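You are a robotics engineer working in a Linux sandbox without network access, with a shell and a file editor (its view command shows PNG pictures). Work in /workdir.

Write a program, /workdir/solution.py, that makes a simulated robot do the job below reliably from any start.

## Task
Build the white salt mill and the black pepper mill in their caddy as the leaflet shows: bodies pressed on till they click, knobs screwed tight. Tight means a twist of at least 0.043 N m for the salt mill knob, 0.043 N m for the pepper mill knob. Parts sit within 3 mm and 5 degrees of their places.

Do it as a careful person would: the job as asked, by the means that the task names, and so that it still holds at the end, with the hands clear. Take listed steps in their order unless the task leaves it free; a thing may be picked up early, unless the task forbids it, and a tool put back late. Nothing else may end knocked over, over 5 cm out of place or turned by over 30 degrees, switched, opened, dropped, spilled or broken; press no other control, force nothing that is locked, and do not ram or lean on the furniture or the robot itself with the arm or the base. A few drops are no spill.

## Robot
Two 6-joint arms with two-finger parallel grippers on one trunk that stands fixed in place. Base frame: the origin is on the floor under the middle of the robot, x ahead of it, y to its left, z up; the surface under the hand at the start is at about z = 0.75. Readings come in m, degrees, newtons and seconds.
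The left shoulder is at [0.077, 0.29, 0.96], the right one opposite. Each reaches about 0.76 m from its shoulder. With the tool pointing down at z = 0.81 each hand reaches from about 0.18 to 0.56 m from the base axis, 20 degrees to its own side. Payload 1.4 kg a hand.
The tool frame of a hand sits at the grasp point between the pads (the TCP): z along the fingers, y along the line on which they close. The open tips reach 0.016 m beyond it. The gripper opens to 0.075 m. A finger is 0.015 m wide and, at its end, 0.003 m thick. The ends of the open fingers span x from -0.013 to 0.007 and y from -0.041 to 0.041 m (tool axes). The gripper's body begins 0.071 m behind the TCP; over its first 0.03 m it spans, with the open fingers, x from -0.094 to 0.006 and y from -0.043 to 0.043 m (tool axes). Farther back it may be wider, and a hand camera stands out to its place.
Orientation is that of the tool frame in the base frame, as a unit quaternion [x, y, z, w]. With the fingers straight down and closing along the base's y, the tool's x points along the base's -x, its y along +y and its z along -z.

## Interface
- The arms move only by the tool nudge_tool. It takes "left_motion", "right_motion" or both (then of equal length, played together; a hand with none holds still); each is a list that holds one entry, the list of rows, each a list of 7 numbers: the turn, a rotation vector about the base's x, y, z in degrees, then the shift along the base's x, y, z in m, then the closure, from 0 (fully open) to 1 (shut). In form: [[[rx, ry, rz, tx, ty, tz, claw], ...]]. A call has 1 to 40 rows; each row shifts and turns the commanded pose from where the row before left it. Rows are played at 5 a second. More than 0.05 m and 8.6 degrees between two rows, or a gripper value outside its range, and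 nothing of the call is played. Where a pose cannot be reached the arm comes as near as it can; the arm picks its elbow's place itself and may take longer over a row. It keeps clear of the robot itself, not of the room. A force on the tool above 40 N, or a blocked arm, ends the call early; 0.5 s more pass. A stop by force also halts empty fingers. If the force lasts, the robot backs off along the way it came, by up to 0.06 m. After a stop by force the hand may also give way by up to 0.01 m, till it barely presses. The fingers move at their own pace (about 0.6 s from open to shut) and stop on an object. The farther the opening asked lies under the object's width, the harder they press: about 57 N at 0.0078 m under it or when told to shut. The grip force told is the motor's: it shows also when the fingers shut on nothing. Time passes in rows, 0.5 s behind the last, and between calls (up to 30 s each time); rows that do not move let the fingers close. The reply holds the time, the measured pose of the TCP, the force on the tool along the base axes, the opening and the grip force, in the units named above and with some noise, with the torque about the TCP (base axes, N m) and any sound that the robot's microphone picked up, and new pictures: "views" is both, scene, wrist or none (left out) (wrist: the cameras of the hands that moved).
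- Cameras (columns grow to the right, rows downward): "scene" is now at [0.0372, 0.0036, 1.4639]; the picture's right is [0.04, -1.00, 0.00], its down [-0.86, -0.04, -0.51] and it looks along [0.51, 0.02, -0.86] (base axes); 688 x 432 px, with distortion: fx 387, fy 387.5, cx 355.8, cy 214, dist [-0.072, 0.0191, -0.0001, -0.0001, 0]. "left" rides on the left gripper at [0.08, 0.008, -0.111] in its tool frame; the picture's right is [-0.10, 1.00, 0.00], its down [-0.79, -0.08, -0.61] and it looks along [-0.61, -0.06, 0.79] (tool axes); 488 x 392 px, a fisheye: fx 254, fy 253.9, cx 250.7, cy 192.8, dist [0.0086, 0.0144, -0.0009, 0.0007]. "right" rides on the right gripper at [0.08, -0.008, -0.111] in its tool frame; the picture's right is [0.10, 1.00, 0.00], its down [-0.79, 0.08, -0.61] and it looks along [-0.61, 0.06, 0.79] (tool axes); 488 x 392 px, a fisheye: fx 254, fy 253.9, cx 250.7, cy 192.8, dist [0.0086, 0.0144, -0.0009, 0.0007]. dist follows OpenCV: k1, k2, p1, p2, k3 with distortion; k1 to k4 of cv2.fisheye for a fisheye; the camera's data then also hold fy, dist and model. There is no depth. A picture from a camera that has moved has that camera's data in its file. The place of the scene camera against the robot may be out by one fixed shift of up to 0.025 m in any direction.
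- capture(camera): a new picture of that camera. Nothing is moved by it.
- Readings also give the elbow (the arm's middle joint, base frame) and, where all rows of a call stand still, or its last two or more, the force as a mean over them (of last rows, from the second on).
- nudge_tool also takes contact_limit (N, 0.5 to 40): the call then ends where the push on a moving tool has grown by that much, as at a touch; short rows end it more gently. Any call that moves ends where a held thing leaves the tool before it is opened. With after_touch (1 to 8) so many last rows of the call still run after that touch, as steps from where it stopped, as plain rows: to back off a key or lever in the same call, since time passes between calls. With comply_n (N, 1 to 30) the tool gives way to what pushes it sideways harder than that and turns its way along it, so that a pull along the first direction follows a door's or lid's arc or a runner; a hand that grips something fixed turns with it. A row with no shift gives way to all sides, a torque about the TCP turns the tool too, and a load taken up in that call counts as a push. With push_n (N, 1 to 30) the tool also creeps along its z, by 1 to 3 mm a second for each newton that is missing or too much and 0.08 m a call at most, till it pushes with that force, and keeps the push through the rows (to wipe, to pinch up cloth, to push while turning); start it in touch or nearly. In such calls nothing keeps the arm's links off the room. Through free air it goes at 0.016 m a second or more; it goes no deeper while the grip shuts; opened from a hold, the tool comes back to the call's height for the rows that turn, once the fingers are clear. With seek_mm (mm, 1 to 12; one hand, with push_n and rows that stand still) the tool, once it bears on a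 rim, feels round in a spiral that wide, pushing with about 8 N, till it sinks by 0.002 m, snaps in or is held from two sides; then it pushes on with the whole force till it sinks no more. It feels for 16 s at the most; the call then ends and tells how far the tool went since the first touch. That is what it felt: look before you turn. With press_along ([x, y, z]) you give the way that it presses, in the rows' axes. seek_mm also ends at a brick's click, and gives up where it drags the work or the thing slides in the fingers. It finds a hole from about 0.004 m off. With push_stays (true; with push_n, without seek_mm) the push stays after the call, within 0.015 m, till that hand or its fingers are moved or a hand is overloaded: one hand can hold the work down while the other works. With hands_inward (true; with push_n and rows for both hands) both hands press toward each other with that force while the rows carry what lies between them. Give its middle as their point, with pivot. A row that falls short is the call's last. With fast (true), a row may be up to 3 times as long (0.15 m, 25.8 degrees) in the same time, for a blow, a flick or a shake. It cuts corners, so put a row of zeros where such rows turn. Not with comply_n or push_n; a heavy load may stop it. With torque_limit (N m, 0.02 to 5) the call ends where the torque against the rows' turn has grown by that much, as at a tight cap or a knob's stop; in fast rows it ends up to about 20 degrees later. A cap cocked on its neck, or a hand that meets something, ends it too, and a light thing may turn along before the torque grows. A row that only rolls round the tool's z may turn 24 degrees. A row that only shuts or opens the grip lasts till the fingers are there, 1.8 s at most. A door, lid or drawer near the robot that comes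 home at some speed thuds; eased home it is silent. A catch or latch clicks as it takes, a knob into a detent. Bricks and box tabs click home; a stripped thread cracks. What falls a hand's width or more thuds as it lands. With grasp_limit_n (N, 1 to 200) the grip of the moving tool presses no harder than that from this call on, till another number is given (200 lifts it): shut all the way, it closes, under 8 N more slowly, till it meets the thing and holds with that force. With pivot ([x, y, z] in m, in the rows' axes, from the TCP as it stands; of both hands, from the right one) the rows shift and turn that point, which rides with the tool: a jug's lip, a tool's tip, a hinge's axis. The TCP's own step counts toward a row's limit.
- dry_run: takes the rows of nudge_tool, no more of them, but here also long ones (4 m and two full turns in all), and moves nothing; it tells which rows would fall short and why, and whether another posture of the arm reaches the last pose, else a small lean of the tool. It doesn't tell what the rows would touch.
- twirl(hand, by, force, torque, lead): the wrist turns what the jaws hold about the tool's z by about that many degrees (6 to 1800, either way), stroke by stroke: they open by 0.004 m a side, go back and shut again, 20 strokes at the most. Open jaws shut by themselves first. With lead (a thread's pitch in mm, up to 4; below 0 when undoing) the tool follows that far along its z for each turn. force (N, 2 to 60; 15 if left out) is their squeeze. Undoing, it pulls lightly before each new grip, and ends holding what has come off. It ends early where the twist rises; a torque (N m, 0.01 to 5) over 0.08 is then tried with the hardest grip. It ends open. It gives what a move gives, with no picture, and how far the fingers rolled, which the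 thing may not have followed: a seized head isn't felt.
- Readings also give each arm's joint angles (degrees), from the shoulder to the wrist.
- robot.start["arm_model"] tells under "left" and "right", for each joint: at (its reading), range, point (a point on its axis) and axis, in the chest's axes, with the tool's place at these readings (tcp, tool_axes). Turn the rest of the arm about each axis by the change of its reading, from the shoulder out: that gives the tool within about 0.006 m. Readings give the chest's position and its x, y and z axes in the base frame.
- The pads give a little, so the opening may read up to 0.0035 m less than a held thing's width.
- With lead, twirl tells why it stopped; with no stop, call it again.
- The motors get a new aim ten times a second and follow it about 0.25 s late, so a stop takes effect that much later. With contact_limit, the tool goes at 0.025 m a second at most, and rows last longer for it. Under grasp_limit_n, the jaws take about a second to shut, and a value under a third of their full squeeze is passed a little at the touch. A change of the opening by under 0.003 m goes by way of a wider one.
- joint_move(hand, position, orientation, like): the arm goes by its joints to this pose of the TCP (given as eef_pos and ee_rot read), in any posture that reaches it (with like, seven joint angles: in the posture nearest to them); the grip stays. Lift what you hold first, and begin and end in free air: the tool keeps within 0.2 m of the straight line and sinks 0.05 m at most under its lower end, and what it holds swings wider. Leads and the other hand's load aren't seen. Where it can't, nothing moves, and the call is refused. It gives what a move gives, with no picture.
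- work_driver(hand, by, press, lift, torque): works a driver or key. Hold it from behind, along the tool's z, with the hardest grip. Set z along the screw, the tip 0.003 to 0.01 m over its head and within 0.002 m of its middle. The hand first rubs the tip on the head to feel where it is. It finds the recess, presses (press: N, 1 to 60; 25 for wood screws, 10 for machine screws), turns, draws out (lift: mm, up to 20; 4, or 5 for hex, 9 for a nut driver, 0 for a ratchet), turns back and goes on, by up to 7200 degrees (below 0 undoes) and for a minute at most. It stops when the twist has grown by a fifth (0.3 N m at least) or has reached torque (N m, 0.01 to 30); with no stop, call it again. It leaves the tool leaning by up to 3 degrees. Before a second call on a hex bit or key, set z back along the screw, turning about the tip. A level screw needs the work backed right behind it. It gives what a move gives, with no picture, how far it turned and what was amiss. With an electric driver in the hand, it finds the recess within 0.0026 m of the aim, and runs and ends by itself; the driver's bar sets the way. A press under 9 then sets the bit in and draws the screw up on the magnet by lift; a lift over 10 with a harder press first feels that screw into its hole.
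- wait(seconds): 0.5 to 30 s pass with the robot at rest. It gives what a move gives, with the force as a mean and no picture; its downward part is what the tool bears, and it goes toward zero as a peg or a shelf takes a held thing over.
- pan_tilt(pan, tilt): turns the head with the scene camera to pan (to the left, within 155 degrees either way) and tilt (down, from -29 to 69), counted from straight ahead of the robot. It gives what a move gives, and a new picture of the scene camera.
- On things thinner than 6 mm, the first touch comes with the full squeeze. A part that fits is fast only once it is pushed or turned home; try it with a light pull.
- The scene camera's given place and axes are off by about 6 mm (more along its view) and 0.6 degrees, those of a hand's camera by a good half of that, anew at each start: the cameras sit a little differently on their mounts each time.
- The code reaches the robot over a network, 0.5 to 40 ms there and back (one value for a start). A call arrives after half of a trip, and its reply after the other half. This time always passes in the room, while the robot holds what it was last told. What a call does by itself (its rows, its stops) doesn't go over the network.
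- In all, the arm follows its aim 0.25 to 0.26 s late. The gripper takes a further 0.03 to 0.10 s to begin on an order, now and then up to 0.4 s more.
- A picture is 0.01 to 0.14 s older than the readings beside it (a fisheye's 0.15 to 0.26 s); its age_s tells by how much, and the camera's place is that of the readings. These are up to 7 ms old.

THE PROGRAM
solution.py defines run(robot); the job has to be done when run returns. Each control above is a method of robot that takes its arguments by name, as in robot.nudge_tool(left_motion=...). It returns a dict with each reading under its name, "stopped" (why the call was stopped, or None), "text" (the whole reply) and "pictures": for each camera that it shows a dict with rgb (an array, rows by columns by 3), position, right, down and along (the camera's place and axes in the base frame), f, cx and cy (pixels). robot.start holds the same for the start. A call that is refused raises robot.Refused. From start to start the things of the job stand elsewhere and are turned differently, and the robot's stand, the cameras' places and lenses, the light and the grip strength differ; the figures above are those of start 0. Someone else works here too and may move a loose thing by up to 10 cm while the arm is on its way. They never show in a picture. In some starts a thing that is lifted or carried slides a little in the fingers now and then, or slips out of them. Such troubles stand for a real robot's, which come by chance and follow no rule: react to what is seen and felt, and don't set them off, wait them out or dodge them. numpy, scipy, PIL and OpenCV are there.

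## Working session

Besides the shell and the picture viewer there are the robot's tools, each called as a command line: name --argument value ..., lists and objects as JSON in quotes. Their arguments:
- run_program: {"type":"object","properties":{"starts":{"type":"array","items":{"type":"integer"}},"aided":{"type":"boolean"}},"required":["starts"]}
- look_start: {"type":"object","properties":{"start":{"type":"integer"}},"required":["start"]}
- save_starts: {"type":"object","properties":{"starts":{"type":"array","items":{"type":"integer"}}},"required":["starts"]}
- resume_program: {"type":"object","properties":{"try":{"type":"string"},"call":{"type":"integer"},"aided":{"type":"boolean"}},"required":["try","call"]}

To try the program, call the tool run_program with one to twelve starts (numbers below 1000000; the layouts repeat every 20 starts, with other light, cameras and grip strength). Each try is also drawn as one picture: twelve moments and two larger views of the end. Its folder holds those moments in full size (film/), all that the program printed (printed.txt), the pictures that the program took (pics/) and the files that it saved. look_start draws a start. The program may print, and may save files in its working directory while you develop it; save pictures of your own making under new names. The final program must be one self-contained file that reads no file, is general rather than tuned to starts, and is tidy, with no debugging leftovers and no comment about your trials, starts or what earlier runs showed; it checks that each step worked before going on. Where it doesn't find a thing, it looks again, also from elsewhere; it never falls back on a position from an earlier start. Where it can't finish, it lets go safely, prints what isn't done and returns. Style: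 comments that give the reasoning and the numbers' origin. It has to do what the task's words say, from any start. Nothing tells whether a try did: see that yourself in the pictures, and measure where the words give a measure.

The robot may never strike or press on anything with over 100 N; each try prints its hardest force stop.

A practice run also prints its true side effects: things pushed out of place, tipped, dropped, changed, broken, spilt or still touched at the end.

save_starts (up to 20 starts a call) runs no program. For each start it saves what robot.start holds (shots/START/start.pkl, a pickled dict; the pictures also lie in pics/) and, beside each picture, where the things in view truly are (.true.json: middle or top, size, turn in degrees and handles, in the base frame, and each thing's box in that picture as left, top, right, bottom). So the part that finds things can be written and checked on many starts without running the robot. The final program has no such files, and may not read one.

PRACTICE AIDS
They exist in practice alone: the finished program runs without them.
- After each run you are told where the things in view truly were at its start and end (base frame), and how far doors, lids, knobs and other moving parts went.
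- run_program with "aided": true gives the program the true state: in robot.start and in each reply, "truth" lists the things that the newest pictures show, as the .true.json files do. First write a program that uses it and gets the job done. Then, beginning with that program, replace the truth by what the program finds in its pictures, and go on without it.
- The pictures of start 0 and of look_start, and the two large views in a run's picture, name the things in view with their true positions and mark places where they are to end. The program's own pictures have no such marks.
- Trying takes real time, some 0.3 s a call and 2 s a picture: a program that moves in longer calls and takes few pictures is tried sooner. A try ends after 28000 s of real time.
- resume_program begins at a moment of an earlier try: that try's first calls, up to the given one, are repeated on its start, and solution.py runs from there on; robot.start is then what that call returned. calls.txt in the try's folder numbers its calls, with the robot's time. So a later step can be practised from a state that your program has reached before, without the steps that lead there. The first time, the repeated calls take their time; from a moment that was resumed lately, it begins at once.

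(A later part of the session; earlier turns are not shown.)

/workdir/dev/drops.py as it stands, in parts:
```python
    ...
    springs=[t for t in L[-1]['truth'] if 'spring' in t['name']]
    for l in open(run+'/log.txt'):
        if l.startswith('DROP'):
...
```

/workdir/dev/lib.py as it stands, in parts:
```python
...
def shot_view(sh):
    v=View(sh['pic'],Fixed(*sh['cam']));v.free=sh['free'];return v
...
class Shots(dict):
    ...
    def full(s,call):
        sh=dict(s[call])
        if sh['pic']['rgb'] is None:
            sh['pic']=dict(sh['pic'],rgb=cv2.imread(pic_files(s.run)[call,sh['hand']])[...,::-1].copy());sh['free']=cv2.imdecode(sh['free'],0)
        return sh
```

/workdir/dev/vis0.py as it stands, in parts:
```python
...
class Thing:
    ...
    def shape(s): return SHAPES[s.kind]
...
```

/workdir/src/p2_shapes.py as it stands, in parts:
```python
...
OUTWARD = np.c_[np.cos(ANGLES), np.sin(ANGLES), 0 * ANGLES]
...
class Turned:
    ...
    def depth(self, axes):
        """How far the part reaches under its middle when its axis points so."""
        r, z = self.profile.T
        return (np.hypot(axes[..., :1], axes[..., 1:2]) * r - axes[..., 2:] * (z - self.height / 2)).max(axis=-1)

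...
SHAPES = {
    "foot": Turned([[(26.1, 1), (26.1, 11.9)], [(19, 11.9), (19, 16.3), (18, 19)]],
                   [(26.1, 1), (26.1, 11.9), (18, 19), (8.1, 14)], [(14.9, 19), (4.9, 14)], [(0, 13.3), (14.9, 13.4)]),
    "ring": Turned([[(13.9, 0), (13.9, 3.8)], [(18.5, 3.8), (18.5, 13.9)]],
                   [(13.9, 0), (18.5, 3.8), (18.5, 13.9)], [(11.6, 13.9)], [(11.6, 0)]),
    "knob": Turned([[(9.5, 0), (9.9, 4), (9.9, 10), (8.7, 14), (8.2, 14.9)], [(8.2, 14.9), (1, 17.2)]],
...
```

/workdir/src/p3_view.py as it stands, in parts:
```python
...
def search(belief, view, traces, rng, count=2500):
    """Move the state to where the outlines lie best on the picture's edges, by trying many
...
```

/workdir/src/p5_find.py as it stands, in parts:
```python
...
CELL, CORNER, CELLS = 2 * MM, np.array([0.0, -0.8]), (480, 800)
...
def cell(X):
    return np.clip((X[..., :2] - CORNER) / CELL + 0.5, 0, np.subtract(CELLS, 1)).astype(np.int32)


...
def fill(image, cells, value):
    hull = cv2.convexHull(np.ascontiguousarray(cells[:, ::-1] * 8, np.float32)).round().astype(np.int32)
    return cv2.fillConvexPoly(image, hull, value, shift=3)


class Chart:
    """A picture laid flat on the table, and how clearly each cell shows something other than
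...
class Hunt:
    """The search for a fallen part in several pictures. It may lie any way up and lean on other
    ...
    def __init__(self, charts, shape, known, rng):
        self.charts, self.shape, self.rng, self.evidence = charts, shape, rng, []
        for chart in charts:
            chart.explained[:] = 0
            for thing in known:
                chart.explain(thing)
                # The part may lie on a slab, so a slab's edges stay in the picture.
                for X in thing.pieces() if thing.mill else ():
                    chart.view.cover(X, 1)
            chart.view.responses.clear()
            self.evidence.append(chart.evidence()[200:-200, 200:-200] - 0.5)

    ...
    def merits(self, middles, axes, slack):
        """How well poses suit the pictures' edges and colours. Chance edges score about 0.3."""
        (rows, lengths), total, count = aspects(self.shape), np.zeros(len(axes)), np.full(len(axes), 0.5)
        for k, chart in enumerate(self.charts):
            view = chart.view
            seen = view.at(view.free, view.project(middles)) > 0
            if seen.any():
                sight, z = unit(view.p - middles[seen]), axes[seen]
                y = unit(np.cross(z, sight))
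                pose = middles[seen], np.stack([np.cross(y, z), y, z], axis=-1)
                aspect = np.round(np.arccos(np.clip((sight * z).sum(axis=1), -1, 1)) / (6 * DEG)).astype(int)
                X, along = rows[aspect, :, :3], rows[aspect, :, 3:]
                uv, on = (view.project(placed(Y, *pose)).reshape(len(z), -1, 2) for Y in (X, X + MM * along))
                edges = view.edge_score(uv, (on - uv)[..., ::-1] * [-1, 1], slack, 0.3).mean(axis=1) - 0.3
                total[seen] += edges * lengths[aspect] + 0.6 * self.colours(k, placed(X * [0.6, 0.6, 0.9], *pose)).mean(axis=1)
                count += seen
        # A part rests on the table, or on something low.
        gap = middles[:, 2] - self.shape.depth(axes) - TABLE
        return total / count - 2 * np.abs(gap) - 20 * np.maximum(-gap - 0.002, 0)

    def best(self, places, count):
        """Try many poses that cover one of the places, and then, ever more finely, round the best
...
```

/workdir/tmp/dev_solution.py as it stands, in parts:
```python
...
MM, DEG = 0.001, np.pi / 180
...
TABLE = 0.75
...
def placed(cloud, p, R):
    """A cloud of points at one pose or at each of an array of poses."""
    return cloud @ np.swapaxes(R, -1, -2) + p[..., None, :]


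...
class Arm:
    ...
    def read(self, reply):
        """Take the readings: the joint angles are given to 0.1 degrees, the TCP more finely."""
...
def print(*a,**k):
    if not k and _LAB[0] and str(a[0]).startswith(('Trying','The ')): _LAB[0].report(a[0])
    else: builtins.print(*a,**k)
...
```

```bash
cd /workdir; grep -E "^(DROP|LAY|PUT|RESULT|SETBACK|GIVEN|  merit|surround|hunt)" runs/031_*/log.txt | cut -c1-220 | sed 's/runs\/031_start//; s/\/log.txt//'
```

```text
127:surround right pepper foot lean 25 yaw 0 [12]
127:surround right pepper shaft lean 40 yaw 60 [24]
127:DROP pepper shaft row 4 z 76
127:SETBACK 32 Trying to fit the pepper shaft: dropped on purpose.
127:hunt pepper shaft 38
127:  merit 0.60 of 450 places, 8 views
127:LAY 47 pepper shaft [557.1 143.4 757. ] tilt 93 az -180 | true (94, 1.0, 0) [-1.9  1.4 -0. ]
127:surround left pepper shaft lean -50 yaw -180 [47]
127:surround left salt head lean 25 yaw 15 [65]
127:DROP salt head row 2 z 62
127:SETBACK 73 Trying to fit the salt head: dropped on purpose.
127:hunt salt head 80
127:  merit 0.56 of 505 places, 8 views
127:LAY 89 salt head [427.7 221.2 769.7] tilt 32 az -125 | true (0, 56.0, 0) [-8.3  1.2  2.7]
127:  merit 0.45 of 128 places, 3 views
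127:LAY 93 salt head [427.9 223.1 767.7] tilt 1 az -172 | true (0, 56.0, 0) [-8.1  3.1  0.7]
127:RESULT salt head tilt 0 age 0 err [-8.1  3.1  0. ]
127:surround right pepper head lean 15 yaw 7 [93]
127:DROP pepper head row 2 z 49
127:SETBACK 100 Trying to fit the pepper head: dropped on purpose.
127:hunt pepper head 106
127:  merit 0.71 of 520 places, 8 views
127:LAY 115 pepper head [ 501.6 -194.7  767. ] tilt 160 az -28 | true (0, -258.0, 0) [-7.4  2.3  0. ]
127:  merit 0.60 of 128 places, 3 views
127:LAY 118 pepper head [ 502.3 -194.8  767.5] tilt 1 az 30 | true (0, -258.0, 0) [-6.7  2.2  0.5]
127:RESULT pepper head tilt 0 age 0 err [-6.7  2.2  0. ]
127:surround left salt body lean 25 yaw -15 [118]
127:DROP salt body row 1 z 49
127:SETBACK 125 Trying to fit the salt body: dropped on purpose.
127:hunt salt body 132
127:  merit 0.75 of 795 places, 8 views
127:LAY 141 salt body [548.8 126.1 775.3] tilt 90 az -160 | true (91, 21.0, 0) [-7.2  2.1  0.3]
127:  merit 0.65 of 128 places, 3 views
127:LAY 145 salt body [548.3 125.8 775.4] tilt 91 az -160 | true (91, 21.0, 0) [-7.7  1.8  0.4]
127:surround left salt body lean -80 yaw -160 [145]
127:PUT salt body meant 92 true 91 0 [-8.9  3.4  0.8]
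127:surround left salt body lean -45 yaw 95 [157]
127:PUT salt body meant 0 true 0 0 [-8.1  1.6  0. ]
127:RESULT salt body tilt 0 age 0 err [-8.1  1.6  0. ]
127:surround right pepper body lean 25 yaw 15 [168]
127:DROP pepper body row 1 z 56
127:SETBACK 175 Trying to fit the pepper body: dropped on purpose.
127:hunt pepper body 180
127:  merit 0.69 of 812 places, 8 views
127:LAY 189 pepper body [ 490.9 -114.5  774.8] tilt 92 az -92 | true (91, 87.0, 0) [-7.1  2.5 -0.2]
127:  merit 0.63 of 128 places, 3 views
127:LAY 194 pepper body [ 489.8 -115.1  774.9] tilt 91 az -92 | true (91, 87.0, 0) [-8.2  1.9 -0.1]
127:surround right pepper body lean -70 yaw -92 [194]
127:PUT pepper body meant 0 true 0 0 [-6.9  1.7  0. ]
127:RESULT pepper body tilt 0 age 0 err [-6.9  1.7  0. ]
127:surround left salt ring lean 20 yaw -75 [206]
127:DROP salt ring row 3 z 98
127:SETBACK 213 Trying to fit the salt ring: dropped on purpose.
127:hunt salt ring 219
127:  merit 0.75 of 492 places, 8 views
127:LAY 228 salt ring [452.9 175.8 761.6] tilt 169 az 53 | true (0, 71.0, 0) [-7.1  1.8  4.6]
127:  merit 0.76 of 128 places, 3 views
127:LAY 232 salt ring [451.9 176.3 757.1] tilt 1 az -131 | true (0, 71.0, 0) [-8.1  2.3  0.1]
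127:RESULT salt ring tilt 0 age 0 err [-8.1  2.3 -0. ]
127:surround right pepper ring lean -25 yaw 90 [232]
127:DROP pepper ring row 6 z 166
127:SETBACK 241 Trying to fit the pepper ring: dropped on purpose.
127:hunt pepper ring 246
127:  merit 0.48 of 407 places, 8 views
127:LAY 255 pepper ring [460.1 -44.6 763.5] tilt 152 az 34 | true (139, 18.0, 0) [-6.9  1.4 -3.5]
127:  merit 0.41 of 128 places, 3 views
127:LAY 260 pepper ring [458.8 -44.7 766.5] tilt 141 az 77 | true (139, 18.0, 0) [-8.2  1.3 -0.5]
127:SETBACK 260 Trying to fit the pepper ring: no grip picks the pepper ring up.
127:hunt pepper ring 264
127:  merit 0.51 of 786 places, 18 views
127:LAY 283 pepper ring [459.4 -44.7 763.6] tilt 151 az 43 | true (139, 18.0, 0) [-7.6  1.3 -3.4]
127:  merit 0.42 of 128 places, 3 views
127:LAY 288 pepper ring [459.3 -44.7 766.9] tilt 141 az 77 | true (139, 18.0, 0) [-7.7  1.3 -0.1]
127:SETBACK 288 Trying to fit the pepper ring: no grip picks the pepper ring up.
127:hunt pepper ring 293
127:  merit 0.50 of 794 places, 18 views
127:LAY 312 pepper ring [459.7 -44.9 763.4] tilt 152 az 43 | true (139, 18.0, 0) [-7.3  1.1 -3.6]
127:  merit 0.42 of 128 places, 3 views
127:LAY 317 pepper ring [459.2 -44.6 766.5] tilt 139 az 77 | true (139, 18.0, 0) [-7.8  1.4 -0.5]
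127:SETBACK 317 Trying to fit the pepper ring: no grip picks the pepper ring up.
127:GIVEN UP pepper ring
127:surround right pepper knob lean -20 yaw 0 [321]
127:DROP pepper knob row 5 z 87
127:SETBACK 328 Trying to fit the pepper knob: dropped on purpose.
127:hunt pepper knob 334
127:  merit 0.76 of 397 places, 8 views
127:LAY 343 pepper knob [ 521.1 -286.5  760.6] tilt 56 az 120 | true (0, -23.0, 0) [-8.9  4.5  2.6]
127:  merit 0.74 of 128 places, 3 views
127:LAY 346 pepper knob [ 523.1 -289.6  758.9] tilt 2 az -135 | true (0, -23.0, 0) [-6.9  1.4  0.9]
127:RESULT pepper knob tilt 0 age 0 err [-6.9  1.4  0.6]
148:surround right pepper foot lean 20 yaw 38 [12]
148:surround right pepper shaft lean 35 yaw 52 [24]
148:DROP pepper shaft row 3 z 80
148:SETBACK 32 Trying to fit the pepper shaft: dropped on purpose.
148:hunt pepper shaft 39
148:  merit 0.60 of 463 places, 8 views
148:LAY 48 pepper shaft [ 476.5 -102.1  764.8] tilt 86 az -137 | true (88, -136.0, 0) [ 7.5 -1.1  0.8]
148:SETBACK 48 Trying to fit the pepper shaft: no grip picks the pepper shaft up.
148:hunt pepper shaft 51
148:  merit 0.61 of 588 places, 18 views
148:LAY 70 pepper shaft [ 476.4 -102.7  764.2] tilt 87 az -136 | true (88, -136.0, 0) [ 7.4 -1.7  0.2]
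148:SETBACK 70 Trying to fit the pepper shaft: no grip picks the pepper shaft up.
148:hunt pepper shaft 73
148:  merit 0.64 of 596 places, 18 views
148:LAY 92 pepper shaft [ 477.  -102.2  764.5] tilt 87 az -137 | true (88, -136.0, 0) [ 8.  -1.2  0.5]
148:SETBACK 92 Trying to fit the pepper shaft: no grip picks the pepper shaft up.
148:GIVEN UP pepper shaft
148:surround left salt head lean 35 yaw -30 [95]
148:PUT salt head meant 0 true 0 0 [ 8.8 -1.4  0. ]
148:surround right salt head lean 15 yaw 38 [105]
148:DROP salt head row 1 z 38
148:SETBACK 112 Trying to fit the salt head: dropped on purpose.
148:hunt salt head 118
148:  merit 0.56 of 503 places, 8 views
148:LAY 127 salt head [ 265.7 -174.5  765.7] tilt 174 az -97 | true (180, -78.0, 0) [ 7.7 -0.5 -1.3]
148:  merit 0.59 of 128 places, 3 views
148:LAY 132 salt head [ 264.3 -173.1  767. ] tilt 174 az 113 | true (180, -78.0, 0) [6.3 0.9 0. ]
148:surround right salt head lean 135 yaw -82 [132]
148:PUT salt head meant 90 true 180 0 [ 21.4 -39.5   7. ]
148:surround left salt head lean -40 yaw -153 [144]
148:SETBACK 147 Trying to fit the salt head: something near the salt head has been moved.
148:hunt salt head 151
148:  merit 0.62 of 677 places, 18 views
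148:LAY 170 salt head [288.6   7.4 766.3] tilt 177 az 41 | true (180, -44.0, 0) [ 8.6  0.4 -0.7]
148:  merit 0.63 of 128 places, 3 views
148:LAY 174 salt head [287.3   7.1 767.2] tilt 179 az 164 | true (180, -44.0, 0) [7.3 0.1 0.2]
148:surround left salt head lean -130 yaw 119 [174]
148:SETBACK 179 Trying to fit the salt head: the salt head slipped out of the fingers.
148:hunt salt head 185
148:  merit 0.64 of 680 places, 18 views
148:LAY 204 salt head [291.    7.8 767. ] tilt 178 az 23 | true (180, -42.0, 0) [ 9.  -0.2 -0. ]
148:  merit -0.16 of 128 places, 3 views
148:LAY 208 salt head [305.6  52.1 782.2] tilt 35 az 67 | true (180, -41.0, 0) [ -2.4 -25.9  15.2]
148:surround left salt head lean 40 yaw 58 [208]
148:SETBACK 209 Trying to fit the salt head: something near the salt head has been moved.
148:GIVEN UP salt head
148:surround right pepper head lean 35 yaw 0 [213]
148:DROP pepper head row 1 z 31
148:SETBACK 221 Trying to fit the pepper head: dropped on purpose.
148:hunt pepper head 227
148:  merit 0.66 of 508 places, 8 views
148:LAY 236 pepper head [ 492.7 -409.4  767.9] tilt 154 az -94 | true (0, 49.0, 0) [ 2.7 -1.4  0.9]
148:  merit 0.61 of 128 places, 3 views
148:LAY 239 pepper head [ 494.9 -411.2  767.9] tilt 1 az 153 | true (0, 49.0, 0) [ 4.9 -3.2  0.9]
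148:RESULT pepper head tilt 0 age 0 err [ 4.9 -3.2  0. ]
148:surround right salt body lean 30 yaw 60 [239]
148:DROP salt body row 2 z 57
148:SETBACK 247 Trying to fit the salt body: dropped on purpose.
148:hunt salt body 253
148:  merit 0.67 of 734 places, 8 views
148:LAY 262 salt body [468.9  65.5 775. ] tilt 91 az 2 | true (91, 1.0, 0) [ 9.9 -1.5 -0. ]
148:  merit 0.57 of 128 places, 3 views
148:LAY 268 salt body [467.9  65.6 775. ] tilt 91 az 0 | true (91, 1.0, 0) [ 8.9 -1.4  0. ]
148:surround left salt body lean 115 yaw -180 [268]
148:PUT salt body meant 92 true 91 0 [ 8.3 -0.5 -0.4]
148:surround right salt body lean -50 yaw -8 [279]
148:PUT salt body meant 0 true 0 0 [ 7.8 -0.3  0. ]
148:RESULT salt body tilt 0 age 0 err [ 7.8 -0.3  0. ]
148:surround right pepper body lean 45 yaw 38 [290]
148:DROP pepper body row 5 z 150
148:SETBACK 296 Trying to fit the pepper body: dropped on purpose.
148:hunt pepper body 301
148:  merit 0.72 of 742 places, 8 views
148:LAY 310 pepper body [478.4 -14.9 775.2] tilt 94 az -170 | true (91, 10.0, 0) [ 8.4 -0.9  0.2]
148:  merit 0.58 of 128 places, 3 views
148:LAY 315 pepper body [478.4 -15.8 775.2] tilt 91 az -169 | true (91, 10.0, 0) [ 8.4 -1.8  0.2]
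148:surround left pepper body lean -70 yaw -169 [315]
148:PUT pepper body meant 0 true 0 0 [11.   1.7  0. ]
148:RESULT pepper body tilt 0 age 0 err [11.   1.7  0. ]
148:surround left salt ring lean 45 yaw -15 [328]
148:DROP salt ring row 3 z 113
148:SETBACK 334 Trying to fit the salt ring: dropped on purpose.
148:SETBACK 337 Trying to fit the salt ring: a pose was out of reach.
148:hunt salt ring 342
148:  merit 0.75 of 646 places, 18 views
148:LAY 361 salt ring [598.8 172.5 761.9] tilt 164 az 4 | true (0, -248.0, 0) [10.8 -2.5  4.9]
148:  merit 0.73 of 128 places, 3 views
148:LAY 365 salt ring [599.2 173.6 757. ] tilt 1 az -162 | true (0, -248.0, 0) [11.2 -1.4 -0. ]
148:RESULT salt ring tilt 0 age 0 err [11.2 -1.4 -0. ]
148:surround right pepper ring lean 30 yaw -8 [365]
148:DROP pepper ring row 3 z 91
148:SETBACK 372 Trying to fit the pepper ring: dropped on purpose.
148:hunt pepper ring 378
148:  merit 0.69 of 485 places, 8 views
148:LAY 387 pepper ring [ 473.6 -359.   762.7] tilt 159 az -60 | true (0, -87.0, 0) [ 4.6 -1.   5.7]
148:  merit 0.69 of 128 places, 3 views
148:LAY 390 pepper ring [ 473.5 -360.2  756.7] tilt 1 az -24 | true (0, -87.0, 0) [ 4.5 -2.2 -0.3]
148:RESULT pepper ring tilt 0 age 0 err [ 4.5 -2.2 -0. ]
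148:surround right pepper knob lean 40 yaw 7 [390]
148:DROP pepper knob row 1 z 55
148:SETBACK 398 Trying to fit the pepper knob: dropped on purpose.
148:hunt pepper knob 405
148:  merit 0.81 of 435 places, 8 views
148:LAY 414 pepper knob [ 681.3 -258.6  760.5] tilt 50 az 172 | true (0, 59.0, 0) [ 4.3 -4.6  2.5]
148:  merit 0.82 of 128 places, 3 views
148:LAY 418 pepper knob [ 672.1 -261.6  767.2] tilt 47 az -170 | true (0, 59.0, 0) [-4.9 -7.6  9.2]
148:surround right pepper knob lean -5 yaw 10 [418]
148:SETBACK 424 Trying to fit the pepper knob: stopped in row 2 (right hand): the held thing left the tool; the commanded pose is now the measured one.
148:hunt pepper knob 431
148:  merit 0.60 of 589 places, 18 views
148:LAY 450 pepper knob [ 743.2 -244.   760.9] tilt 56 az 167 | true (0, -65.0, 0) [ 1.2 -5.   2.9]
148:SETBACK 450 Trying to fit the pepper knob: no grip picks the pepper knob up.
148:hunt pepper knob 453
148:  merit 0.59 of 589 places, 18 views
148:LAY 472 pepper knob [ 743.9 -244.1  760.6] tilt 57 az 165 | true (0, -65.0, 0) [ 1.9 -5.1  2.6]
148:SETBACK 472 Trying to fit the pepper knob: no grip picks the pepper knob up.
148:GIVEN UP pepper knob
```

```bash
cd /workdir; for r in 020_start7 024_start132 024_start138; do echo == $r; grep -n -B6 -A10 -m1 -E "slipped out|left the tool" runs/$r/log.txt | cut -c1-220; done; sed -n 174,215p runs/031_start148/log.txt | head -0; grep -n -A22 "surround left salt head lean -130" runs/031_start148/log.txt | cut -c1-240
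```

```text
== 020_start7
156-rest(right) [112 t271]
157- look 114 l [ 0.8 -0.6  0.7] [-0.  -0.1  0. ] lag0.2 w35.0 cpu0.3 ssp:81 | salt spring err [-1.4 -0.2  0. ] tilt 0/0.0
158- look 115 l [-0.3 -0.1  0. ] [0.1 0.1 0. ] lag0.1 w35.0 cpu0.2 ssp:78 | salt spring err [-1.4 -0.2  0. ] tilt 0/0.0
159-  steer 3 [-0.2  0.6  0.5] [ 2.5 -0.5 -0.4]
160- look 120 l [ 0.6 -0.4 -0.7] [ 0.  -0.1  0. ] lag-0.0 w11.7 cpu0.3 ssp:80 | salt spring err [-0.4  0.2 -1. ] tilt 0/0.3 inhand [-1.6 -0.6 12.8]
161-carry(left) [120 t293]
162:   >> 121 stopped in row 9 (left hand): the held thing left the tool; the commanded pose is now the measured one ['heard: thud', 'stopped in row 9 (left hand): the held thing left the tool; the commanded pose is now 
163- look 121 l [-0.9 -0.8  0.1] [-0.1  0.1 -0.2] lag-0.2 w1.1 cpu0.6  | salt spring err [ -56.6 -180.4  182. ] tilt 0/0.2 inhand [-246.8   -6.1  108.2]
164-enter(left) [121 t296]
165- look 122 l [0.4 0.1 0.4] [-0.  -0.1  0. ] lag0.8 w1.1 cpu0.3  | salt spring err [ -44.2 -184.5  164.2] tilt 0/1.3 inhand [-240.6    9.3   90.8]
166-  steer 4 [-0.8  0.4  3.2] [-0.2 -1.1  1.1]
167-nod(left) [126 t302]
168- look 127 l [ 0.7  0.7 -0.4] [ 0.1 -0.   0.1] lag0.9 w1.1 cpu0.5  | salt spring err [ -47.  -181.8  146.2] tilt 0/0.4 inhand [-231.3   -2.4   77.4]
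169- look 129 l [-0.  -0.1  1. ] [-0.1 -0.   0. ] lag1.8 w0.1 cpu0.6  | salt spring err [ -42.2 -188.9  135.7] tilt 0/2.9 inhand [-234.2   13.6   56.3]
170-   MOVED salt shaft 129 130 [472.   1. 832.] [467.   1. 832.] tilt 1 5
171- look 131 l [ 0.   0.2 -0.7] [-0.   0.1 -0. ] lag1.3 w0.1 cpu0.5  | salt spring err [ -45.1 -183.3   85.5] tilt 0/0.7 inhand [-209.1    4.9   19.3]
172-   MOVED salt shaft 131 132 [467.   1. 832.] [461.   0. 832.] tilt 5 11
== 024_start132
375-surround right pepper head lean 25 yaw 23 [239]
376-rest(left) [239 t618]
377-rest(left) [240 t624]
378- look 241 r [-0.2 -0.5 -0.1] [-0.  0. -0.] lag0.2 w69.9 cpu0.8 phe:76 | pepper head err [-10.5   2.5   0. ] tilt 0/0.0
379- look 242 r [1.5 0.3 1.2] [ 0.1 -0.3  0. ] lag-0.2 w69.9 cpu0.6 phe:74 | pepper head err [-10.5   2.5   0. ] tilt 0/0.0
380-  steer 1 [ 0.8  0.2 -0. ] [-0.4 -0.3 -0. ]
381:   >> 245 stopped in row 8 (right hand): the held thing left the tool; the commanded pose is now the measured one ['stopped in row 8 (right hand): the held thing left the tool; the commanded pose is now the measured 
382-SETBACK 245 Trying to fit the pepper head: the pepper head slipped out of the fingers.
383-withdraw() [245 t636]
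384-let_go(right) [245 t636]
385- look 247 r [-0.2  0.2 -0.7] [0.  0.1 0. ] lag0.8 w28.2 cpu0.7  
386-rest(right) [247 t641]
387-overview() [250 t646]
388-  found pepper head [ 403.4 -129.2  750. ]
389-  audit ['caddy', 'holder', 'salt knob', 'pepper knob'] missing []
390-fit(pepper head) [251 t647]
391-seek(caddy pepper head) [251 t647]
== 024_start138
474-surround right salt head lean 45 yaw 45 [285]
475-rest(left) [285 t783]
476-rest(left) [285 t783]
477- look 286 r [ 0.5 -0.   0.5] [ 0.1 -0.1 -0. ] lag0.4 w69.6 cpu0.3 she:72 | salt head err [2.3 2.8 0. ] tilt 0/0.0
478- look 287 r [ 0.3 -0.2 -0.3] [ 0. -0. -0.] lag0.1 w69.6 cpu0.2 she:64 | salt head err [2.3 2.8 0. ] tilt 0/0.0
479-  steer 0 [ 0.5 -0.1  0.7] [ 0.1 -0.2  0.2]
480:   >> 289 stopped in row 8 (right hand): the held thing left the tool; the commanded pose is now the measured one ['stopped in row 8 (right hand): the held thing left the tool; the commanded pose is now the measured 
481-SETBACK 289 Trying to fit the salt head: the salt head slipped out of the fingers.
482-withdraw() [289 t797]
483-let_go(right) [289 t797]
484- look 291 r [0. 0. 0.] [0. 0. 0.] lag-0.1 w25.2 cpu0.1  
485-rest(right) [291 t800]
486-overview() [294 t807]
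487-  found salt head [479.7 209.8 750. ]
488-  audit ['caddy', 'holder', 'pepper head', 'salt knob', 'pepper knob'] missing []
489-fit(salt head) [295 t808]
490-seek(caddy salt head) [295 t808]
437:surround left salt head lean -130 yaw 119 [174]
438-rest(right) [174 t536]
439-rest(right) [174 t536]
440- look 175 l [0.1 0.2 0.1] [-0.1  0.1  0.1] lag0.2 w70.1 cpu0.2 she:67 | salt head err [ 8.1 -0.7 -0.5] tilt 180/178.1
441- look 176 l [-0.1 -0.   0.7] [-0.1 -0.1  0. ] lag0.8 w70.1 cpu0.1 she:68 | salt head err [ 8.5 -0.9 -0.8] tilt 180/178.3
442-  steer 1 [-0.6 -0.1 -0.2] [-0.2 -0.5 -0. ]
443-   >> 179 stopped in row 8 (left hand): the held thing left the tool; the commanded pose is now the measured one ['stopped in row 8 (left hand): the held thing left the tool; the commanded pose is now the measured one']
444-SETBACK 179 Trying to fit the salt head: the salt head slipped out of the fingers.
445-withdraw() [179 t554]
446-let_go(left) [179 t554]
447- look 181 l [ 0.1  0.7 -1.1] [0.1 0.1 0.2] lag0.9 w22.0 cpu0.1  
448-rest(left) [181 t559]
449-overview() [184 t564]
450-  found salt head [290.4   7.7 750. ]
451-  audit ['caddy', 'holder', 'salt foot', 'pepper shaft', 'salt ring', 'pepper ring', 'salt spring', 'pepper spring', 'salt body', 'pepper body', 'pepper head', 'salt knob', 'pepper knob'] missing []
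452-fit(salt head) [185 t565]
453-seek(caddy salt head) [185 t565]
454-hunt salt head 185
455-rest(right) [185 t565]
456- look 186 l [-0.3 -0.6  0.3] [-0.  -0.  -0.2] lag0.3 w22.0 cpu0.2 she:59 | salt head err [ 7.7 -1.3  0. ] tilt 180/0.0
457-  audit [] missing []
458-rest(right) [186 t568]
459- look 187 l [ 0.3 -0.   0.2] [ 0.1 -0.2  0. ] lag-0.1 w22.0 cpu0.1 she:56 | salt head err [ 7.8 -0.9  0. ] tilt 180/0.0
```

```bash
cd /workdir; cat dev/mock.py; cat dev/lib.py; cat dev/fallen2.py; cat dev/vw.py
```

```text
# kinematics-only dry run: python3 dev/mock.py START...   (uses solution.py built with dev/lab.py)
import sys,pickle,json,glob,os
src=open('/workdir/solution.py').read();os.makedirs('/tmp/mock',exist_ok=True);os.chdir('/tmp/mock');exec(compile(src,'/workdir/solution.py','exec'))
class Mock:
    class Refused(Exception): pass
    def __init__(s,st):
        s.A=pickle.load(open(glob.glob(f'/workdir/runs/02[12]_start{st}/all.pkl')[0],'rb'));s.start=s.A[0];s.k=0;s.t=0;s.width=0;s.live=False
    def go_live(s):
        s.live=True;r=s.A[s.k]
        s.pose={h:[np.array(r[h+'_eef_pos']),Rotation.from_quat(r[h+'_ee_rot']).as_matrix()] for h in SIDE};s.w={h:.075 for h in SIDE}
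    def reply(s):
        if not s.live: s.k+=1;return s.A[s.k]
        r=dict(stopped=None,text='heard: snap',time=round(s.t,1),pictures={})
        for h,(p,R) in s.pose.items():
            q=inverse(SIDE[h],p,R);assert leeway(q)>-6*DEG,('reach',h,p,q/DEG)
            a=q/DEG*[-SIDE[h],1,1,1,SIDE[h],SIDE[h]]+[0,0,90,90,90,0]
            r.update({h+'_eef_pos':p,h+'_ee_rot':Rotation.from_matrix(R).as_quat(),h+'_joint angles':np.insert(a,2,0),h+'_grip_width':s.w[h],h+'_grasp_force':60*(s.w[h]==s.width),h+'_force':[0,0,0],h+'_moment':[0,0,.1*(s.w[h]==s.width)]})
        return r
    def nudge_tool(s,left_motion=None,right_motion=None,pivot=None,**k):
        for h,m in(('left',left_motion),('right',right_motion)):
            if m:
                assert 1<=len(m[0])<=40;s.t+=.5+.2*len(m[0])
                for row in m[0]:
                    assert np.linalg.norm(row[:3])<=8.6 and np.linalg.norm(row[3:6])<=.05 and 0<=row[6]<=1
                    s.pose[h][0]=s.pose[h][0]+row[3:6];s.pose[h][1]=turn(np.array(row[:3])*DEG)@s.pose[h][1]
                    if any(row[:6]) or row[6]<1 or 'grasp_limit_n' in k: s.w[h]=.075*(1-row[6]) if row[6]<1 else s.width
        return s.reply()
    def __getattr__(s,n): return lambda **k:s.reply()
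class M(Lab):
    def see(s,a):
        if not s.robot.live: return World.see(s,a)
        s.fits={};return {}
    def check(s,*a,**k):
        if not s.robot.live: super().check(*a,**k)
    def overview(s):
        if not s.robot.live: super().overview()
    def shut(s,a,t,*x,**k): s.robot.width=PARTS[t.kind].width;super().shut(a,t,*x,**k)
    def mark(s,n): say('MARK',n,s.calls,s.reply['time'])
    def yaws(s,m): return ''
    def note(s,r): pass
    def fetch(s,t,put):
        pick=s.table_stand(t,t.pose()[0]).table(s.arms,t.kind);c=best_grip(pick,put);s.costs.append('%s%s:%.1f'%(t.mill[0],t.kind[:2],c[0]))
        return super().fetch(t,put)
    def put_down(s,*a): s.costs.append('DOWN');super().put_down(*a)
    def start_strokes(s,arm,knob,stroke): s.costs.append('%s%d'%(arm.name[0].upper(),stroke[2]*7.5));super().start_strokes(arm,knob,stroke)
def one(st):
    global _out
    _out=open(f'log{st}.txt','w');R=Mock(st);s=M(R);s.costs=[];t0=time.process_time()
    s.call('x');s.call('x');s.overview()
    looks=''
    for a in s.arms:
        for place,heading,lean in LOOKOUTS:
            p=np.array(place)*[1,a.side,1];x,y,_=p-shoulder(a.side);q=a.posture_for(p,attitude(np.arctan2(y,x)+heading*a.side*DEG,lean*DEG))
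            looks+='R' if not a.leeway(q)>0 else '.' if route(a,q,s.room()) is not None else 'X'
        looks+=' '
    f=f'state{st}.pkl'
    if os.path.exists(f) and '-f' not in sys.argv:
        s=pickle.load(open(f,'rb'));_LAB[0]=s;[setattr(a,'barred',[]) for a in s.arms];s.robot=R;s.log=[];s.shots=[];s.scenes=[];R.k=len(R.A)-1;s.reply=R.A[-1]
        for t in s.things: t.shape=SHAPES[t.kind]
    else:
        while R.k<len(R.A)-1:
            r=s.call('x')
            for a in s.arms:
                if a.name in r.get('pictures',{}): s.check(s.see(a),always=True)
        _reg();pickle.dump(s,open(f,'wb'))
    R.go_live();s.ready=True
    for a in s.arms: a.aim=a.read_pose;a.FRICTION=a.BY_LOAD=a.HANG=np.zeros(6);a.resting=False
    try: s.build();s.finish()
    except Exception: print(traceback.format_exc())
    print(st,looks,s.calls,'t%.0f cpu%.0f'%(R.t,time.process_time()-t0),' '.join(s.costs),[x[0] for x in s.left_to_do()][:1],flush=True)
for st in sys.argv[1:]:
    if st[0]!='-': one(int(st))
# loads the sources into this namespace, with dev helpers
import glob,pickle,time,sys,os
for _f in sorted(glob.glob('/workdir/src/p[0-9]*.py')): exec(compile(open(_f).read(),_f,'exec'))
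np.set_printoptions(precision=2,suppress=True,linewidth=200)
def draw(view,things,solids,scale=2,mask=True):
    im=cv2.resize(view.rgb[...,::-1],None,fx=scale,fy=scale,interpolation=cv2.INTER_CUBIC)
    for t in things:
        p,R=t.pose()
        for q in view.project(outline(view,t.shape,p,R,solids,gap=max(.5,4/scale))[0]@R.T+p):
            x,y=np.round((q+.5)*scale-.5).astype(int);im[y,x]=(0,255,0)
    if mask:
        m=cv2.resize(view.free,None,fx=scale,fy=scale,interpolation=cv2.INTER_NEAREST);im[cv2.morphologyEx(m,cv2.MORPH_GRADIENT,np.ones((2,2)))>0]=(255,0,255)
    return im
def grid(ims,c):
    ims=list(ims)+[ims[0]*0]*(-len(ims)%c)
    return np.vstack([np.hstack(ims[i:i+c]) for i in range(0,len(ims),c)])
class Fixed:
    def __init__(s,p,R,kind=None): s.pp=(p,R);s.shape=SHAPES.get(kind)
    def pose(s): return s.pp
def shot_view(sh):
    v=View(sh['pic'],Fixed(*sh['cam']));v.free=sh['free'];return v
def shot_things(sh): return {n:Fixed(*p,n.split()[-1]) for n,p in sh['things'].items()}
def shot_image(sh,scale=2,overlay=True):
    v=shot_view(sh);T=shot_things(sh).values()
    im=draw(v,T if overlay else [],[(t.shape,*t.pose()) for t in T],scale,mask=overlay);cv2.putText(im,str(sh['call']),(10,30),0,1,(0,255,255),2);return im
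@lru_cache(40)
def pic_files(run):
    L=pickle.load(open(run+'/log.pkl','rb'));out={}
    for h in SIDE:
        files=sorted(glob.glob(f'{run}/pics/*_{h}.png'),key=lambda f:int(os.path.basename(f).split('_')[0]))[1:]
        calls=[k for k,r in enumerate(L) if k and r['args'].get('views')=='wrist' and h+'_motion' in r['args']]
        assert len(files)==len(calls),(len(files),len(calls))
        out.update({(k,h):f for k,f in zip(calls,files)})
    return out
class Shots(dict):
    def __init__(s,run):
        s.run=glob.glob(f'/workdir/runs/{run}*')[0];s.update({sh['call']:sh for sh in pickle.load(open(s.run+'/shots.pkl','rb'))})
    def full(s,call):
        sh=dict(s[call])
        if sh['pic']['rgb'] is None:
            sh['pic']=dict(sh['pic'],rgb=cv2.imread(pic_files(s.run)[call,sh['hand']])[...,::-1].copy());sh['free']=cv2.imdecode(sh['free'],0)
        return sh
# planner feasibility on the landed poses of run 030
import sys,pickle,glob
src=open('/workdir/tmp/dev_solution.py').read();import os;os.makedirs('/tmp/mock',exist_ok=True);os.chdir('/tmp/mock');exec(compile(src,'sol','exec'))
_reg()
import types
class U(pickle.Unpickler):
    def find_class(s,m,n): return globals()[n] if n in globals() and not m.startswith('numpy') else super().find_class(m,n)
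F={}
for f in glob.glob('/workdir/tmp/fallen_*.pkl'): F.update(pickle.load(open(f,'rb')))
class Stop(Exception): pass
for st in sys.argv[1:]:
    run=f'/workdir/runs/030_start{st}';L=pickle.load(open(run+'/log.pkl','rb'));SH=pickle.load(open(run+'/shots.pkl','rb'))
    class R: start=L[0]
    for n,t in SH[-1]['truth'].items():
        if t['tilt']<10 or (st,n) not in F: continue
        s=Job(R);first=SH[8]['things']
        # all else stands where it stood when this one was dropped, or (if it fell before) is left out
        order=['foot','shaft','ring','spring','body','head','knob'];kind=n.split()[-1]
        for u in s.things:
            u.found=False
            if u.name in first and (not u.mill or order.index(u.kind)>=order.index(kind)): u.attach(None,*first[u.name],np.zeros(6))
        th=next(u for u in s.things if u.name==n);m,a=F[st,n]
        if abs(np.arccos(a[2])/DEG-t['tilt'])>60: a=-a
        s.lay(th,m,a)
        log=[]
        def take(arm,thing,grip,spin):
            p,A=tool_at(grip,thing.pose()[0],spin);log.append('%s Lu %.0f hand %.0f'%(arm.name,-np.arctan2(grip[1][0,2],-grip[1][2,2])/DEG,np.arccos(-A[2,2])/DEG*-np.sign(A[2,0])))
        def put_down(arm,stands):
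            z=stands[0];th.fallen=z.R[2,2]<.5;th.attach(None,z.p,z.R,np.zeros(6));log.append('-> side' if th.fallen else '-> up')
        s.take,s.put_down=take,put_down;part=PARTS[kind];t0=time.time()
        try: s.pick_up(th,s.mill_stand(th,np.linspace(part.seat,part.high,4),part.width+.012))
        except Setback as e: log.append('FAIL '+str(e))
        print(st,n,t['tilt'],(m*1000).round(),*log,'%.0fs'%(time.time()-t0),flush=True)
# usage: vw.py RUN scale cols calls...   (-n: no overlay)
exec(open('/workdir/dev/lib.py').read())
a=[x for x in sys.argv[1:] if x!='-n'];S=Shots(a[0])
cv2.imwrite('/workdir/tmp/a.png',grid([shot_image(S.full(int(c)),float(a[1]) if '.' in a[1] else int(a[1]),'-n' not in sys.argv) for c in a[3:]],int(a[2])))
```

```bash
cd /workdir; cat dev/fallen1.py; cat dev/exp18.py; ls runs/031_start148 | head -30; grep -h "^DROP\|^LANDED\|^RESULT" runs/030_*/log.txt | head -10
```

```text
exec(open('/workdir/dev/lib.py').read());exec(open('/workdir/dev/fall_new.py').read())
rng=np.random.default_rng(0);out={}
for st in sys.argv[2:]:
    S=Shots('030_start'+st);calls=sorted(S)[-18:];T=S[calls[-1]]['truth']
    L=pickle.load(open(S.run+'/log.pkl','rb'))
    off=S[calls[-1]]['things']['caddy'][0]-T['caddy']['centre'];off[2]=0
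    charts={}
    for c in calls:
        sh=S.full(c);v=shot_view(sh);ch=Chart(v)
        for n,(p,R) in sh['things'].items():
            for X in SHAPES[n.split()[-1]].pieces(.005): fill(ch.explained,ch.shadow(placed(X,p,R)),1)
        charts[c]=ch
    for n,t in T.items():
        kind=n.split()[-1]
        if kind not in sys.argv[1] or kind=='spring': continue
        shape=SHAPES[kind];c0=np.array(t['centre'])+off
        use=sorted([ch for ch in charts.values() if ch.view.at(ch.view.free,ch.view.project(c0)+np.array([[0,0],[15,0],[-15,0],[0,15],[0,-15]])).all()],key=lambda ch:np.linalg.norm(ch.eye-c0))[:5]
        if not use: print(st,n,'unseen');continue
        r=.06 if kind=='shaft' else .012
        X=c0+rng.uniform(-r,r,(4000,3))*[1,1,0];e=np.mean([ch.evidence()[200:-200,200:-200][tuple(cell(ch.shadow(X)*CELL+CORNER).T)] for ch in use],axis=0)
        t0=time.time();m,p,a,alts=locate(use,shape,X[e>=min(.6,e.max())],rng)
        tilt=np.arccos(a[2])/DEG;bad=abs(tilt-t['tilt'])>15 or np.linalg.norm(p-c0)>.01
        print('BAD' if bad else '   ',st,n,len(use),'m %.2f'%m,(p-c0)*1000,'tilt %.0f/%d az %.0f yaw %d'%(tilt,t['tilt'],np.arctan2(a[1],a[0])/DEG,t['yaw']),[(float(x),y) for x,y in alts],'%.0fs'%(time.time()-t0),flush=True)
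        out[st,n]=(p,a)
    pickle.dump(out,open(f'/workdir/tmp/fallen_{sys.argv[2]}.pkl','wb'))

class Exp(Lab):
  """drop every part from a carry, to see how they land"""
  dropped=();tries={}
  def left_to_do(s):
    if not s.ready: return super().left_to_do()[:1]
    order=[t for k in('knob','spring','ring','head','foot','body','shaft') for t in s.parts if t.kind==k and t not in s.dropped and s.tries.get(t.name,0)<2]
    return [('drop the '+t.name,s.drop,t) for t in order]+[('photo',s.photo)]*(not getattr(s,'shot',0))
  def offers(s,chart,kind,least): return [o for o in super().offers(chart,kind,least) if o[1] not in s.dropped]
  def trial(s,view,thing,*pose): return 0 if thing in s.dropped else super().trial(view,thing,*pose)
  def note(s,r):
    super().note(r)
    s.seen=getattr(s,'seen',{})
    for t in r.get('truth',[]):
      if t['name']!='mill spring': s.seen[t['name']]=t
  def room(s,without=(),pieces=()):
    extra=[np.array(s.truth[t.name]['centre'])+BALL*max(t.shape.radius,.5*t.shape.height*(t.kind!='shaft')) for t in s.dropped if t.name in s.truth]
    return super().room(without,[*pieces,*extra])
  def drop(s,t):
    s.tries=dict(s.tries,**{t.name:s.tries.get(t.name,0)+1})
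    if not t.known(): return
    part=PARTS[t.kind];rng=np.random.default_rng(int(s.reply['time']*10))
    stand=s.mill_stand(t,np.linspace(part.seat,part.high,4),part.width+.012)
    arm=s.fetch(t,stand.table(s.arms,t.kind))
    rows=[]
    if rng.random()<.7:
      s.heading=YAWS[stand.costs(arm,arm.grip()).argmin()]
      aim=arm.aim;rows=s.way_to(arm,*s.upright(arm,stand.p+UP*stand.rises.max()))
      k=int(rng.uniform(.1,.6)*len(rows))
    else: rows=arm.rows(arm.line(arm.pose()[0]+UP*.03,arm.pose()[1],step=.011));k=0
    arm.open_to(arm.opening+.008)
    for row in rows[k:]: row[6]=arm.closure
    say('DROP',t.name,'row',k,'of',len(rows),'z %.0f'%((t.pose()[0][2]-.75+sum(r[5] for r in rows[:k]))*1000),'lean %.0f'%(-np.arctan2(arm.grip()[1][0,2],-arm.grip()[1][2,2])/DEG),'from',t.pose()[0]*1000)
    arm.held=None;t.found=False;t.parent=None;s.dropped+=(t,);s.watch=None
    s.look(arm,rows+arm.still(4))
  def photo(s):
    s.shot=1;s.withdraw();s.overview();s.look_round(LOOKOUTS);s.withdraw();s.overview()
    for t in s.reply['truth']: say('FINAL',t)
calls.txt
film
film.png
log.pkl
log.txt
pics
printed.txt
scenes.pkl
shots.pkl
solution.py
state_24.pkl
DROP salt knob row 2 of 10 z 44 lean 20 from [505.3 388.2 781.7]
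DROP pepper knob row 0 of 5 z 33 lean 21 from [ 487.2 -126.3  783.4]
DROP salt spring row 2 of 11 z 69 lean 36 from [ 563.5 -168.6  783.6]
DROP pepper spring row 1 of 11 z 32 lean 25 from [469.4 312.1 784.1]
DROP salt ring row 0 of 5 z 34 lean 19 from [378.6 214.  783.9]
DROP pepper ring row 4 of 9 z 105 lean 20 from [ 498.8 -238.5  784. ]
DROP salt head row 3 of 7 z 77 lean 21 from [481.7 182.3 783. ]
DROP pepper head row 6 of 13 z 93 lean 21 from [274.8 -81.5 785.8]
DROP salt foot row 0 of 5 z 35 lean 10 from [353.9 382.1 784.6]
DROP pepper foot row 5 of 12 z 98 lean 10 from [ 410.4 -299.3  784.3]
```

```bash
cd /workdir; mkdir -p tmp/v31; cp src/*.py tmp/v31/; python3 - <<'E'
import re
f='src/p5_find.py';s=open(f).read()
s=s.replace('''        self.charts, self.shape, self.rng, self.evidence = charts, shape, rng, []
        for chart in charts:
''','''        self.charts, self.shape, self.rng, self.evidence = charts, shape, rng, []
        bare = np.ones(CELLS, np.uint8)
        for X in (X for thing in known for X in thing.pieces()):
            fill(bare, cell(X), 0)
        self.alone = cv2.distanceTransform(bare, cv2.DIST_L2, 3) * CELL > np.hypot(shape.radius, shape.height / 2) + 0.003
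        for chart in charts:
''')
s=s.replace('''        # A part rests on the table, or on something low.
        gap = middles[:, 2] - self.shape.depth(axes) - TABLE
        return total / count - 2 * np.abs(gap) - 20 * np.maximum(-gap - 0.002, 0)
''','''        # A part rests on the table or on something low. With nothing to lean on, it is on an end or on its side.
        gap, alone = middles[:, 2] - self.shape.depth(axes) - TABLE, self.alone[tuple(cell(middles).T)]
        aslant = np.abs(axes[:, 2]) * np.hypot(axes[:, 0], axes[:, 1])
        return total / count - 2 * np.abs(gap) - 20 * np.maximum(np.maximum(-gap, gap * alone) - 0.002, 0) - 0.4 * aslant * alone
''')
open(f,'w').write(s)
E
cat > dev/fallen3.py <<'E'
# re-run the hunts of a run offline: fallen3.py RUN [kinds]
exec(open('/workdir/dev/lib.py').read())
import re
class K(Fixed):
    def __init__(s,n,p,R): super().__init__(p,R,n.split()[-1]);s.mill=n.split()[0] if ' ' in n else None
    def pieces(s,least=0.): return [placed(X,*s.pp) for X in s.shape.pieces(least)]
S=Shots(sys.argv[1]);log=open(S.run+'/log.txt').read().split('\n');rng=np.random.default_rng(0)
for i,l in enumerate(log):
    if not l.startswith('LAY'): continue
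    n_views=int(re.search(r'(\d+) views',log[i-1]).group(1));w=l.split();call=int(w[1]);name=w[2]+' '+w[3];shape=SHAPES[w[3]]
    if n_views>8 or len(sys.argv)>2 and w[3] not in sys.argv[2]: continue
    calls=[c for c in sorted(S) if c<=call][-n_views:];last=S[calls[-1]];t=last['truth'][name]
    off=last['things']['caddy'][0]-last['truth']['caddy']['centre'];off[2]=0;c0=np.array(t['centre'])+off
    h=Hunt([Chart(shot_view(S.full(c))) for c in calls],shape,[K(n,*p) for n,p in last['things'].items() if n!=name],rng)
    p=np.r_[c0[:2],TABLE];m,x,a=h.best(p+OUTWARD*.003,4000)
    print(call,name,n_views,'m %.2f'%m,(x-c0)*1000,'tilt %.0f/%d'%(np.arccos(a[2])/DEG,t['tilt']),'| was',l.split(']')[1].split('az')[0],log[i-1].split()[1],flush=True)
E
export OMP_NUM_THREADS=1; python3 dev/fallen3.py 031_start127 > tmp/f127.txt 2>&1 & python3 dev/fallen3.py 031_start148 > tmp/f148.txt 2>&1; wait; cat tmp/f127.txt tmp/f148.txt
```

```text
47 pepper shaft 8 m 0.59 [0.49 0.32 0.12] tilt 94/94 | was  tilt 93  0.60
89 salt head 8 m 0.55 [-1.91 -0.5   2.74] tilt 31/0 | was  tilt 32  0.56
93 salt head 3 m 0.45 [-1.4   0.78  0.4 ] tilt 1/0 | was  tilt 1  0.45
115 pepper head 8 m 0.70 [-0.19  0.22  0.07] tilt 1/0 | was  tilt 160  0.71
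118 pepper head 3 m 0.60 [ 0.44 -0.09  0.65] tilt 0/0 | was  tilt 1  0.60
141 salt body 8 m 0.74 [-0.29 -0.03  0.09] tilt 90/91 | was  tilt 90  0.75
145 salt body 3 m 0.65 [-0.73  0.1   0.1 ] tilt 91/91 | was  tilt 91  0.65
189 pepper body 8 m 0.69 [ 0.51 -0.04 -0.34] tilt 90/91 | was  tilt 92  0.69
194 pepper body 3 m 0.63 [-0.36  0.56 -0.17] tilt 91/91 | was  tilt 91  0.63
228 salt ring 8 m 0.73 [ 1.4  -0.75  2.22] tilt 179/0 | was  tilt 169  0.75
232 salt ring 3 m 0.75 [-0.56  0.69  0.31] tilt 1/0 | was  tilt 1  0.76
255 pepper ring 8 m 0.48 [ 0.53 -0.25 -3.25] tilt 152/139 | was  tilt 152  0.48
260 pepper ring 3 m 0.41 [-0.09 -0.11 -0.73] tilt 139/139 | was  tilt 141  0.41
288 pepper ring 3 m 0.42 [-0.74 -0.12 -0.17] tilt 141/139 | was  tilt 141  0.42
317 pepper ring 3 m 0.41 [-0.31 -0.02  0.07] tilt 139/139 | was  tilt 139  0.42
343 pepper knob 8 m 0.71 [-0.33  1.67  0.13] tilt 90/0 | was  tilt 56  0.76
346 pepper knob 3 m 0.74 [0.76 0.03 0.65] tilt 1/0 | was  tilt 2  0.74
48 pepper shaft 8 m 0.60 [0.31 1.09 0.84] tilt 86/88 | was  tilt 86  0.60
127 salt head 8 m 0.55 [ 0.21  2.79 -0.22] tilt 179/180 | was  tilt 174  0.56
132 salt head 3 m 0.57 [-1.25  3.04 -0.61] tilt 179/180 | was  tilt 174  0.59
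174 salt head 3 m 0.62 [-0.55  3.13  0.23] tilt 179/180 | was  tilt 179  0.63
208 salt head 3 m 0.49 [ 0.24  2.7  -0.05] tilt 180/180 | was  tilt 35  -0.16
236 pepper head 8 m 0.60 [-2.99  0.29  0.02] tilt 0/0 | was  tilt 154  0.66
239 pepper head 3 m 0.61 [-2.44 -0.4   0.95] tilt 1/0 | was  tilt 1  0.61
262 salt body 8 m 0.67 [2.07 1.84 0.74] tilt 90/91 | was  tilt 91  0.67
268 salt body 3 m 0.57 [2.15 1.71 0.16] tilt 90/91 | was  tilt 91  0.57
310 pepper body 8 m 0.72 [0.65 0.99 0.11] tilt 94/91 | was  tilt 94  0.72
315 pepper body 3 m 0.58 [1.13 1.11 0.15] tilt 92/91 | was  tilt 91  0.58
365 salt ring 3 m 0.72 [3.62 1.05 0.04] tilt 0/0 | was  tilt 1  0.73
387 pepper ring 8 m 0.65 [-2.24  1.17 -0.32] tilt 177/0 | was  tilt 159  0.69
390 pepper ring 3 m 0.68 [-2.52  0.61 -0.08] tilt 0/0 | was  tilt 1  0.69
414 pepper knob 8 m 0.72 [-1.67 -2.49  0.61] tilt 0/0 | was  tilt 50  0.81
418 pepper knob 3 m 0.66 [-1.28 -2.71  0.63] tilt 0/0 | was  tilt 47  0.82
```

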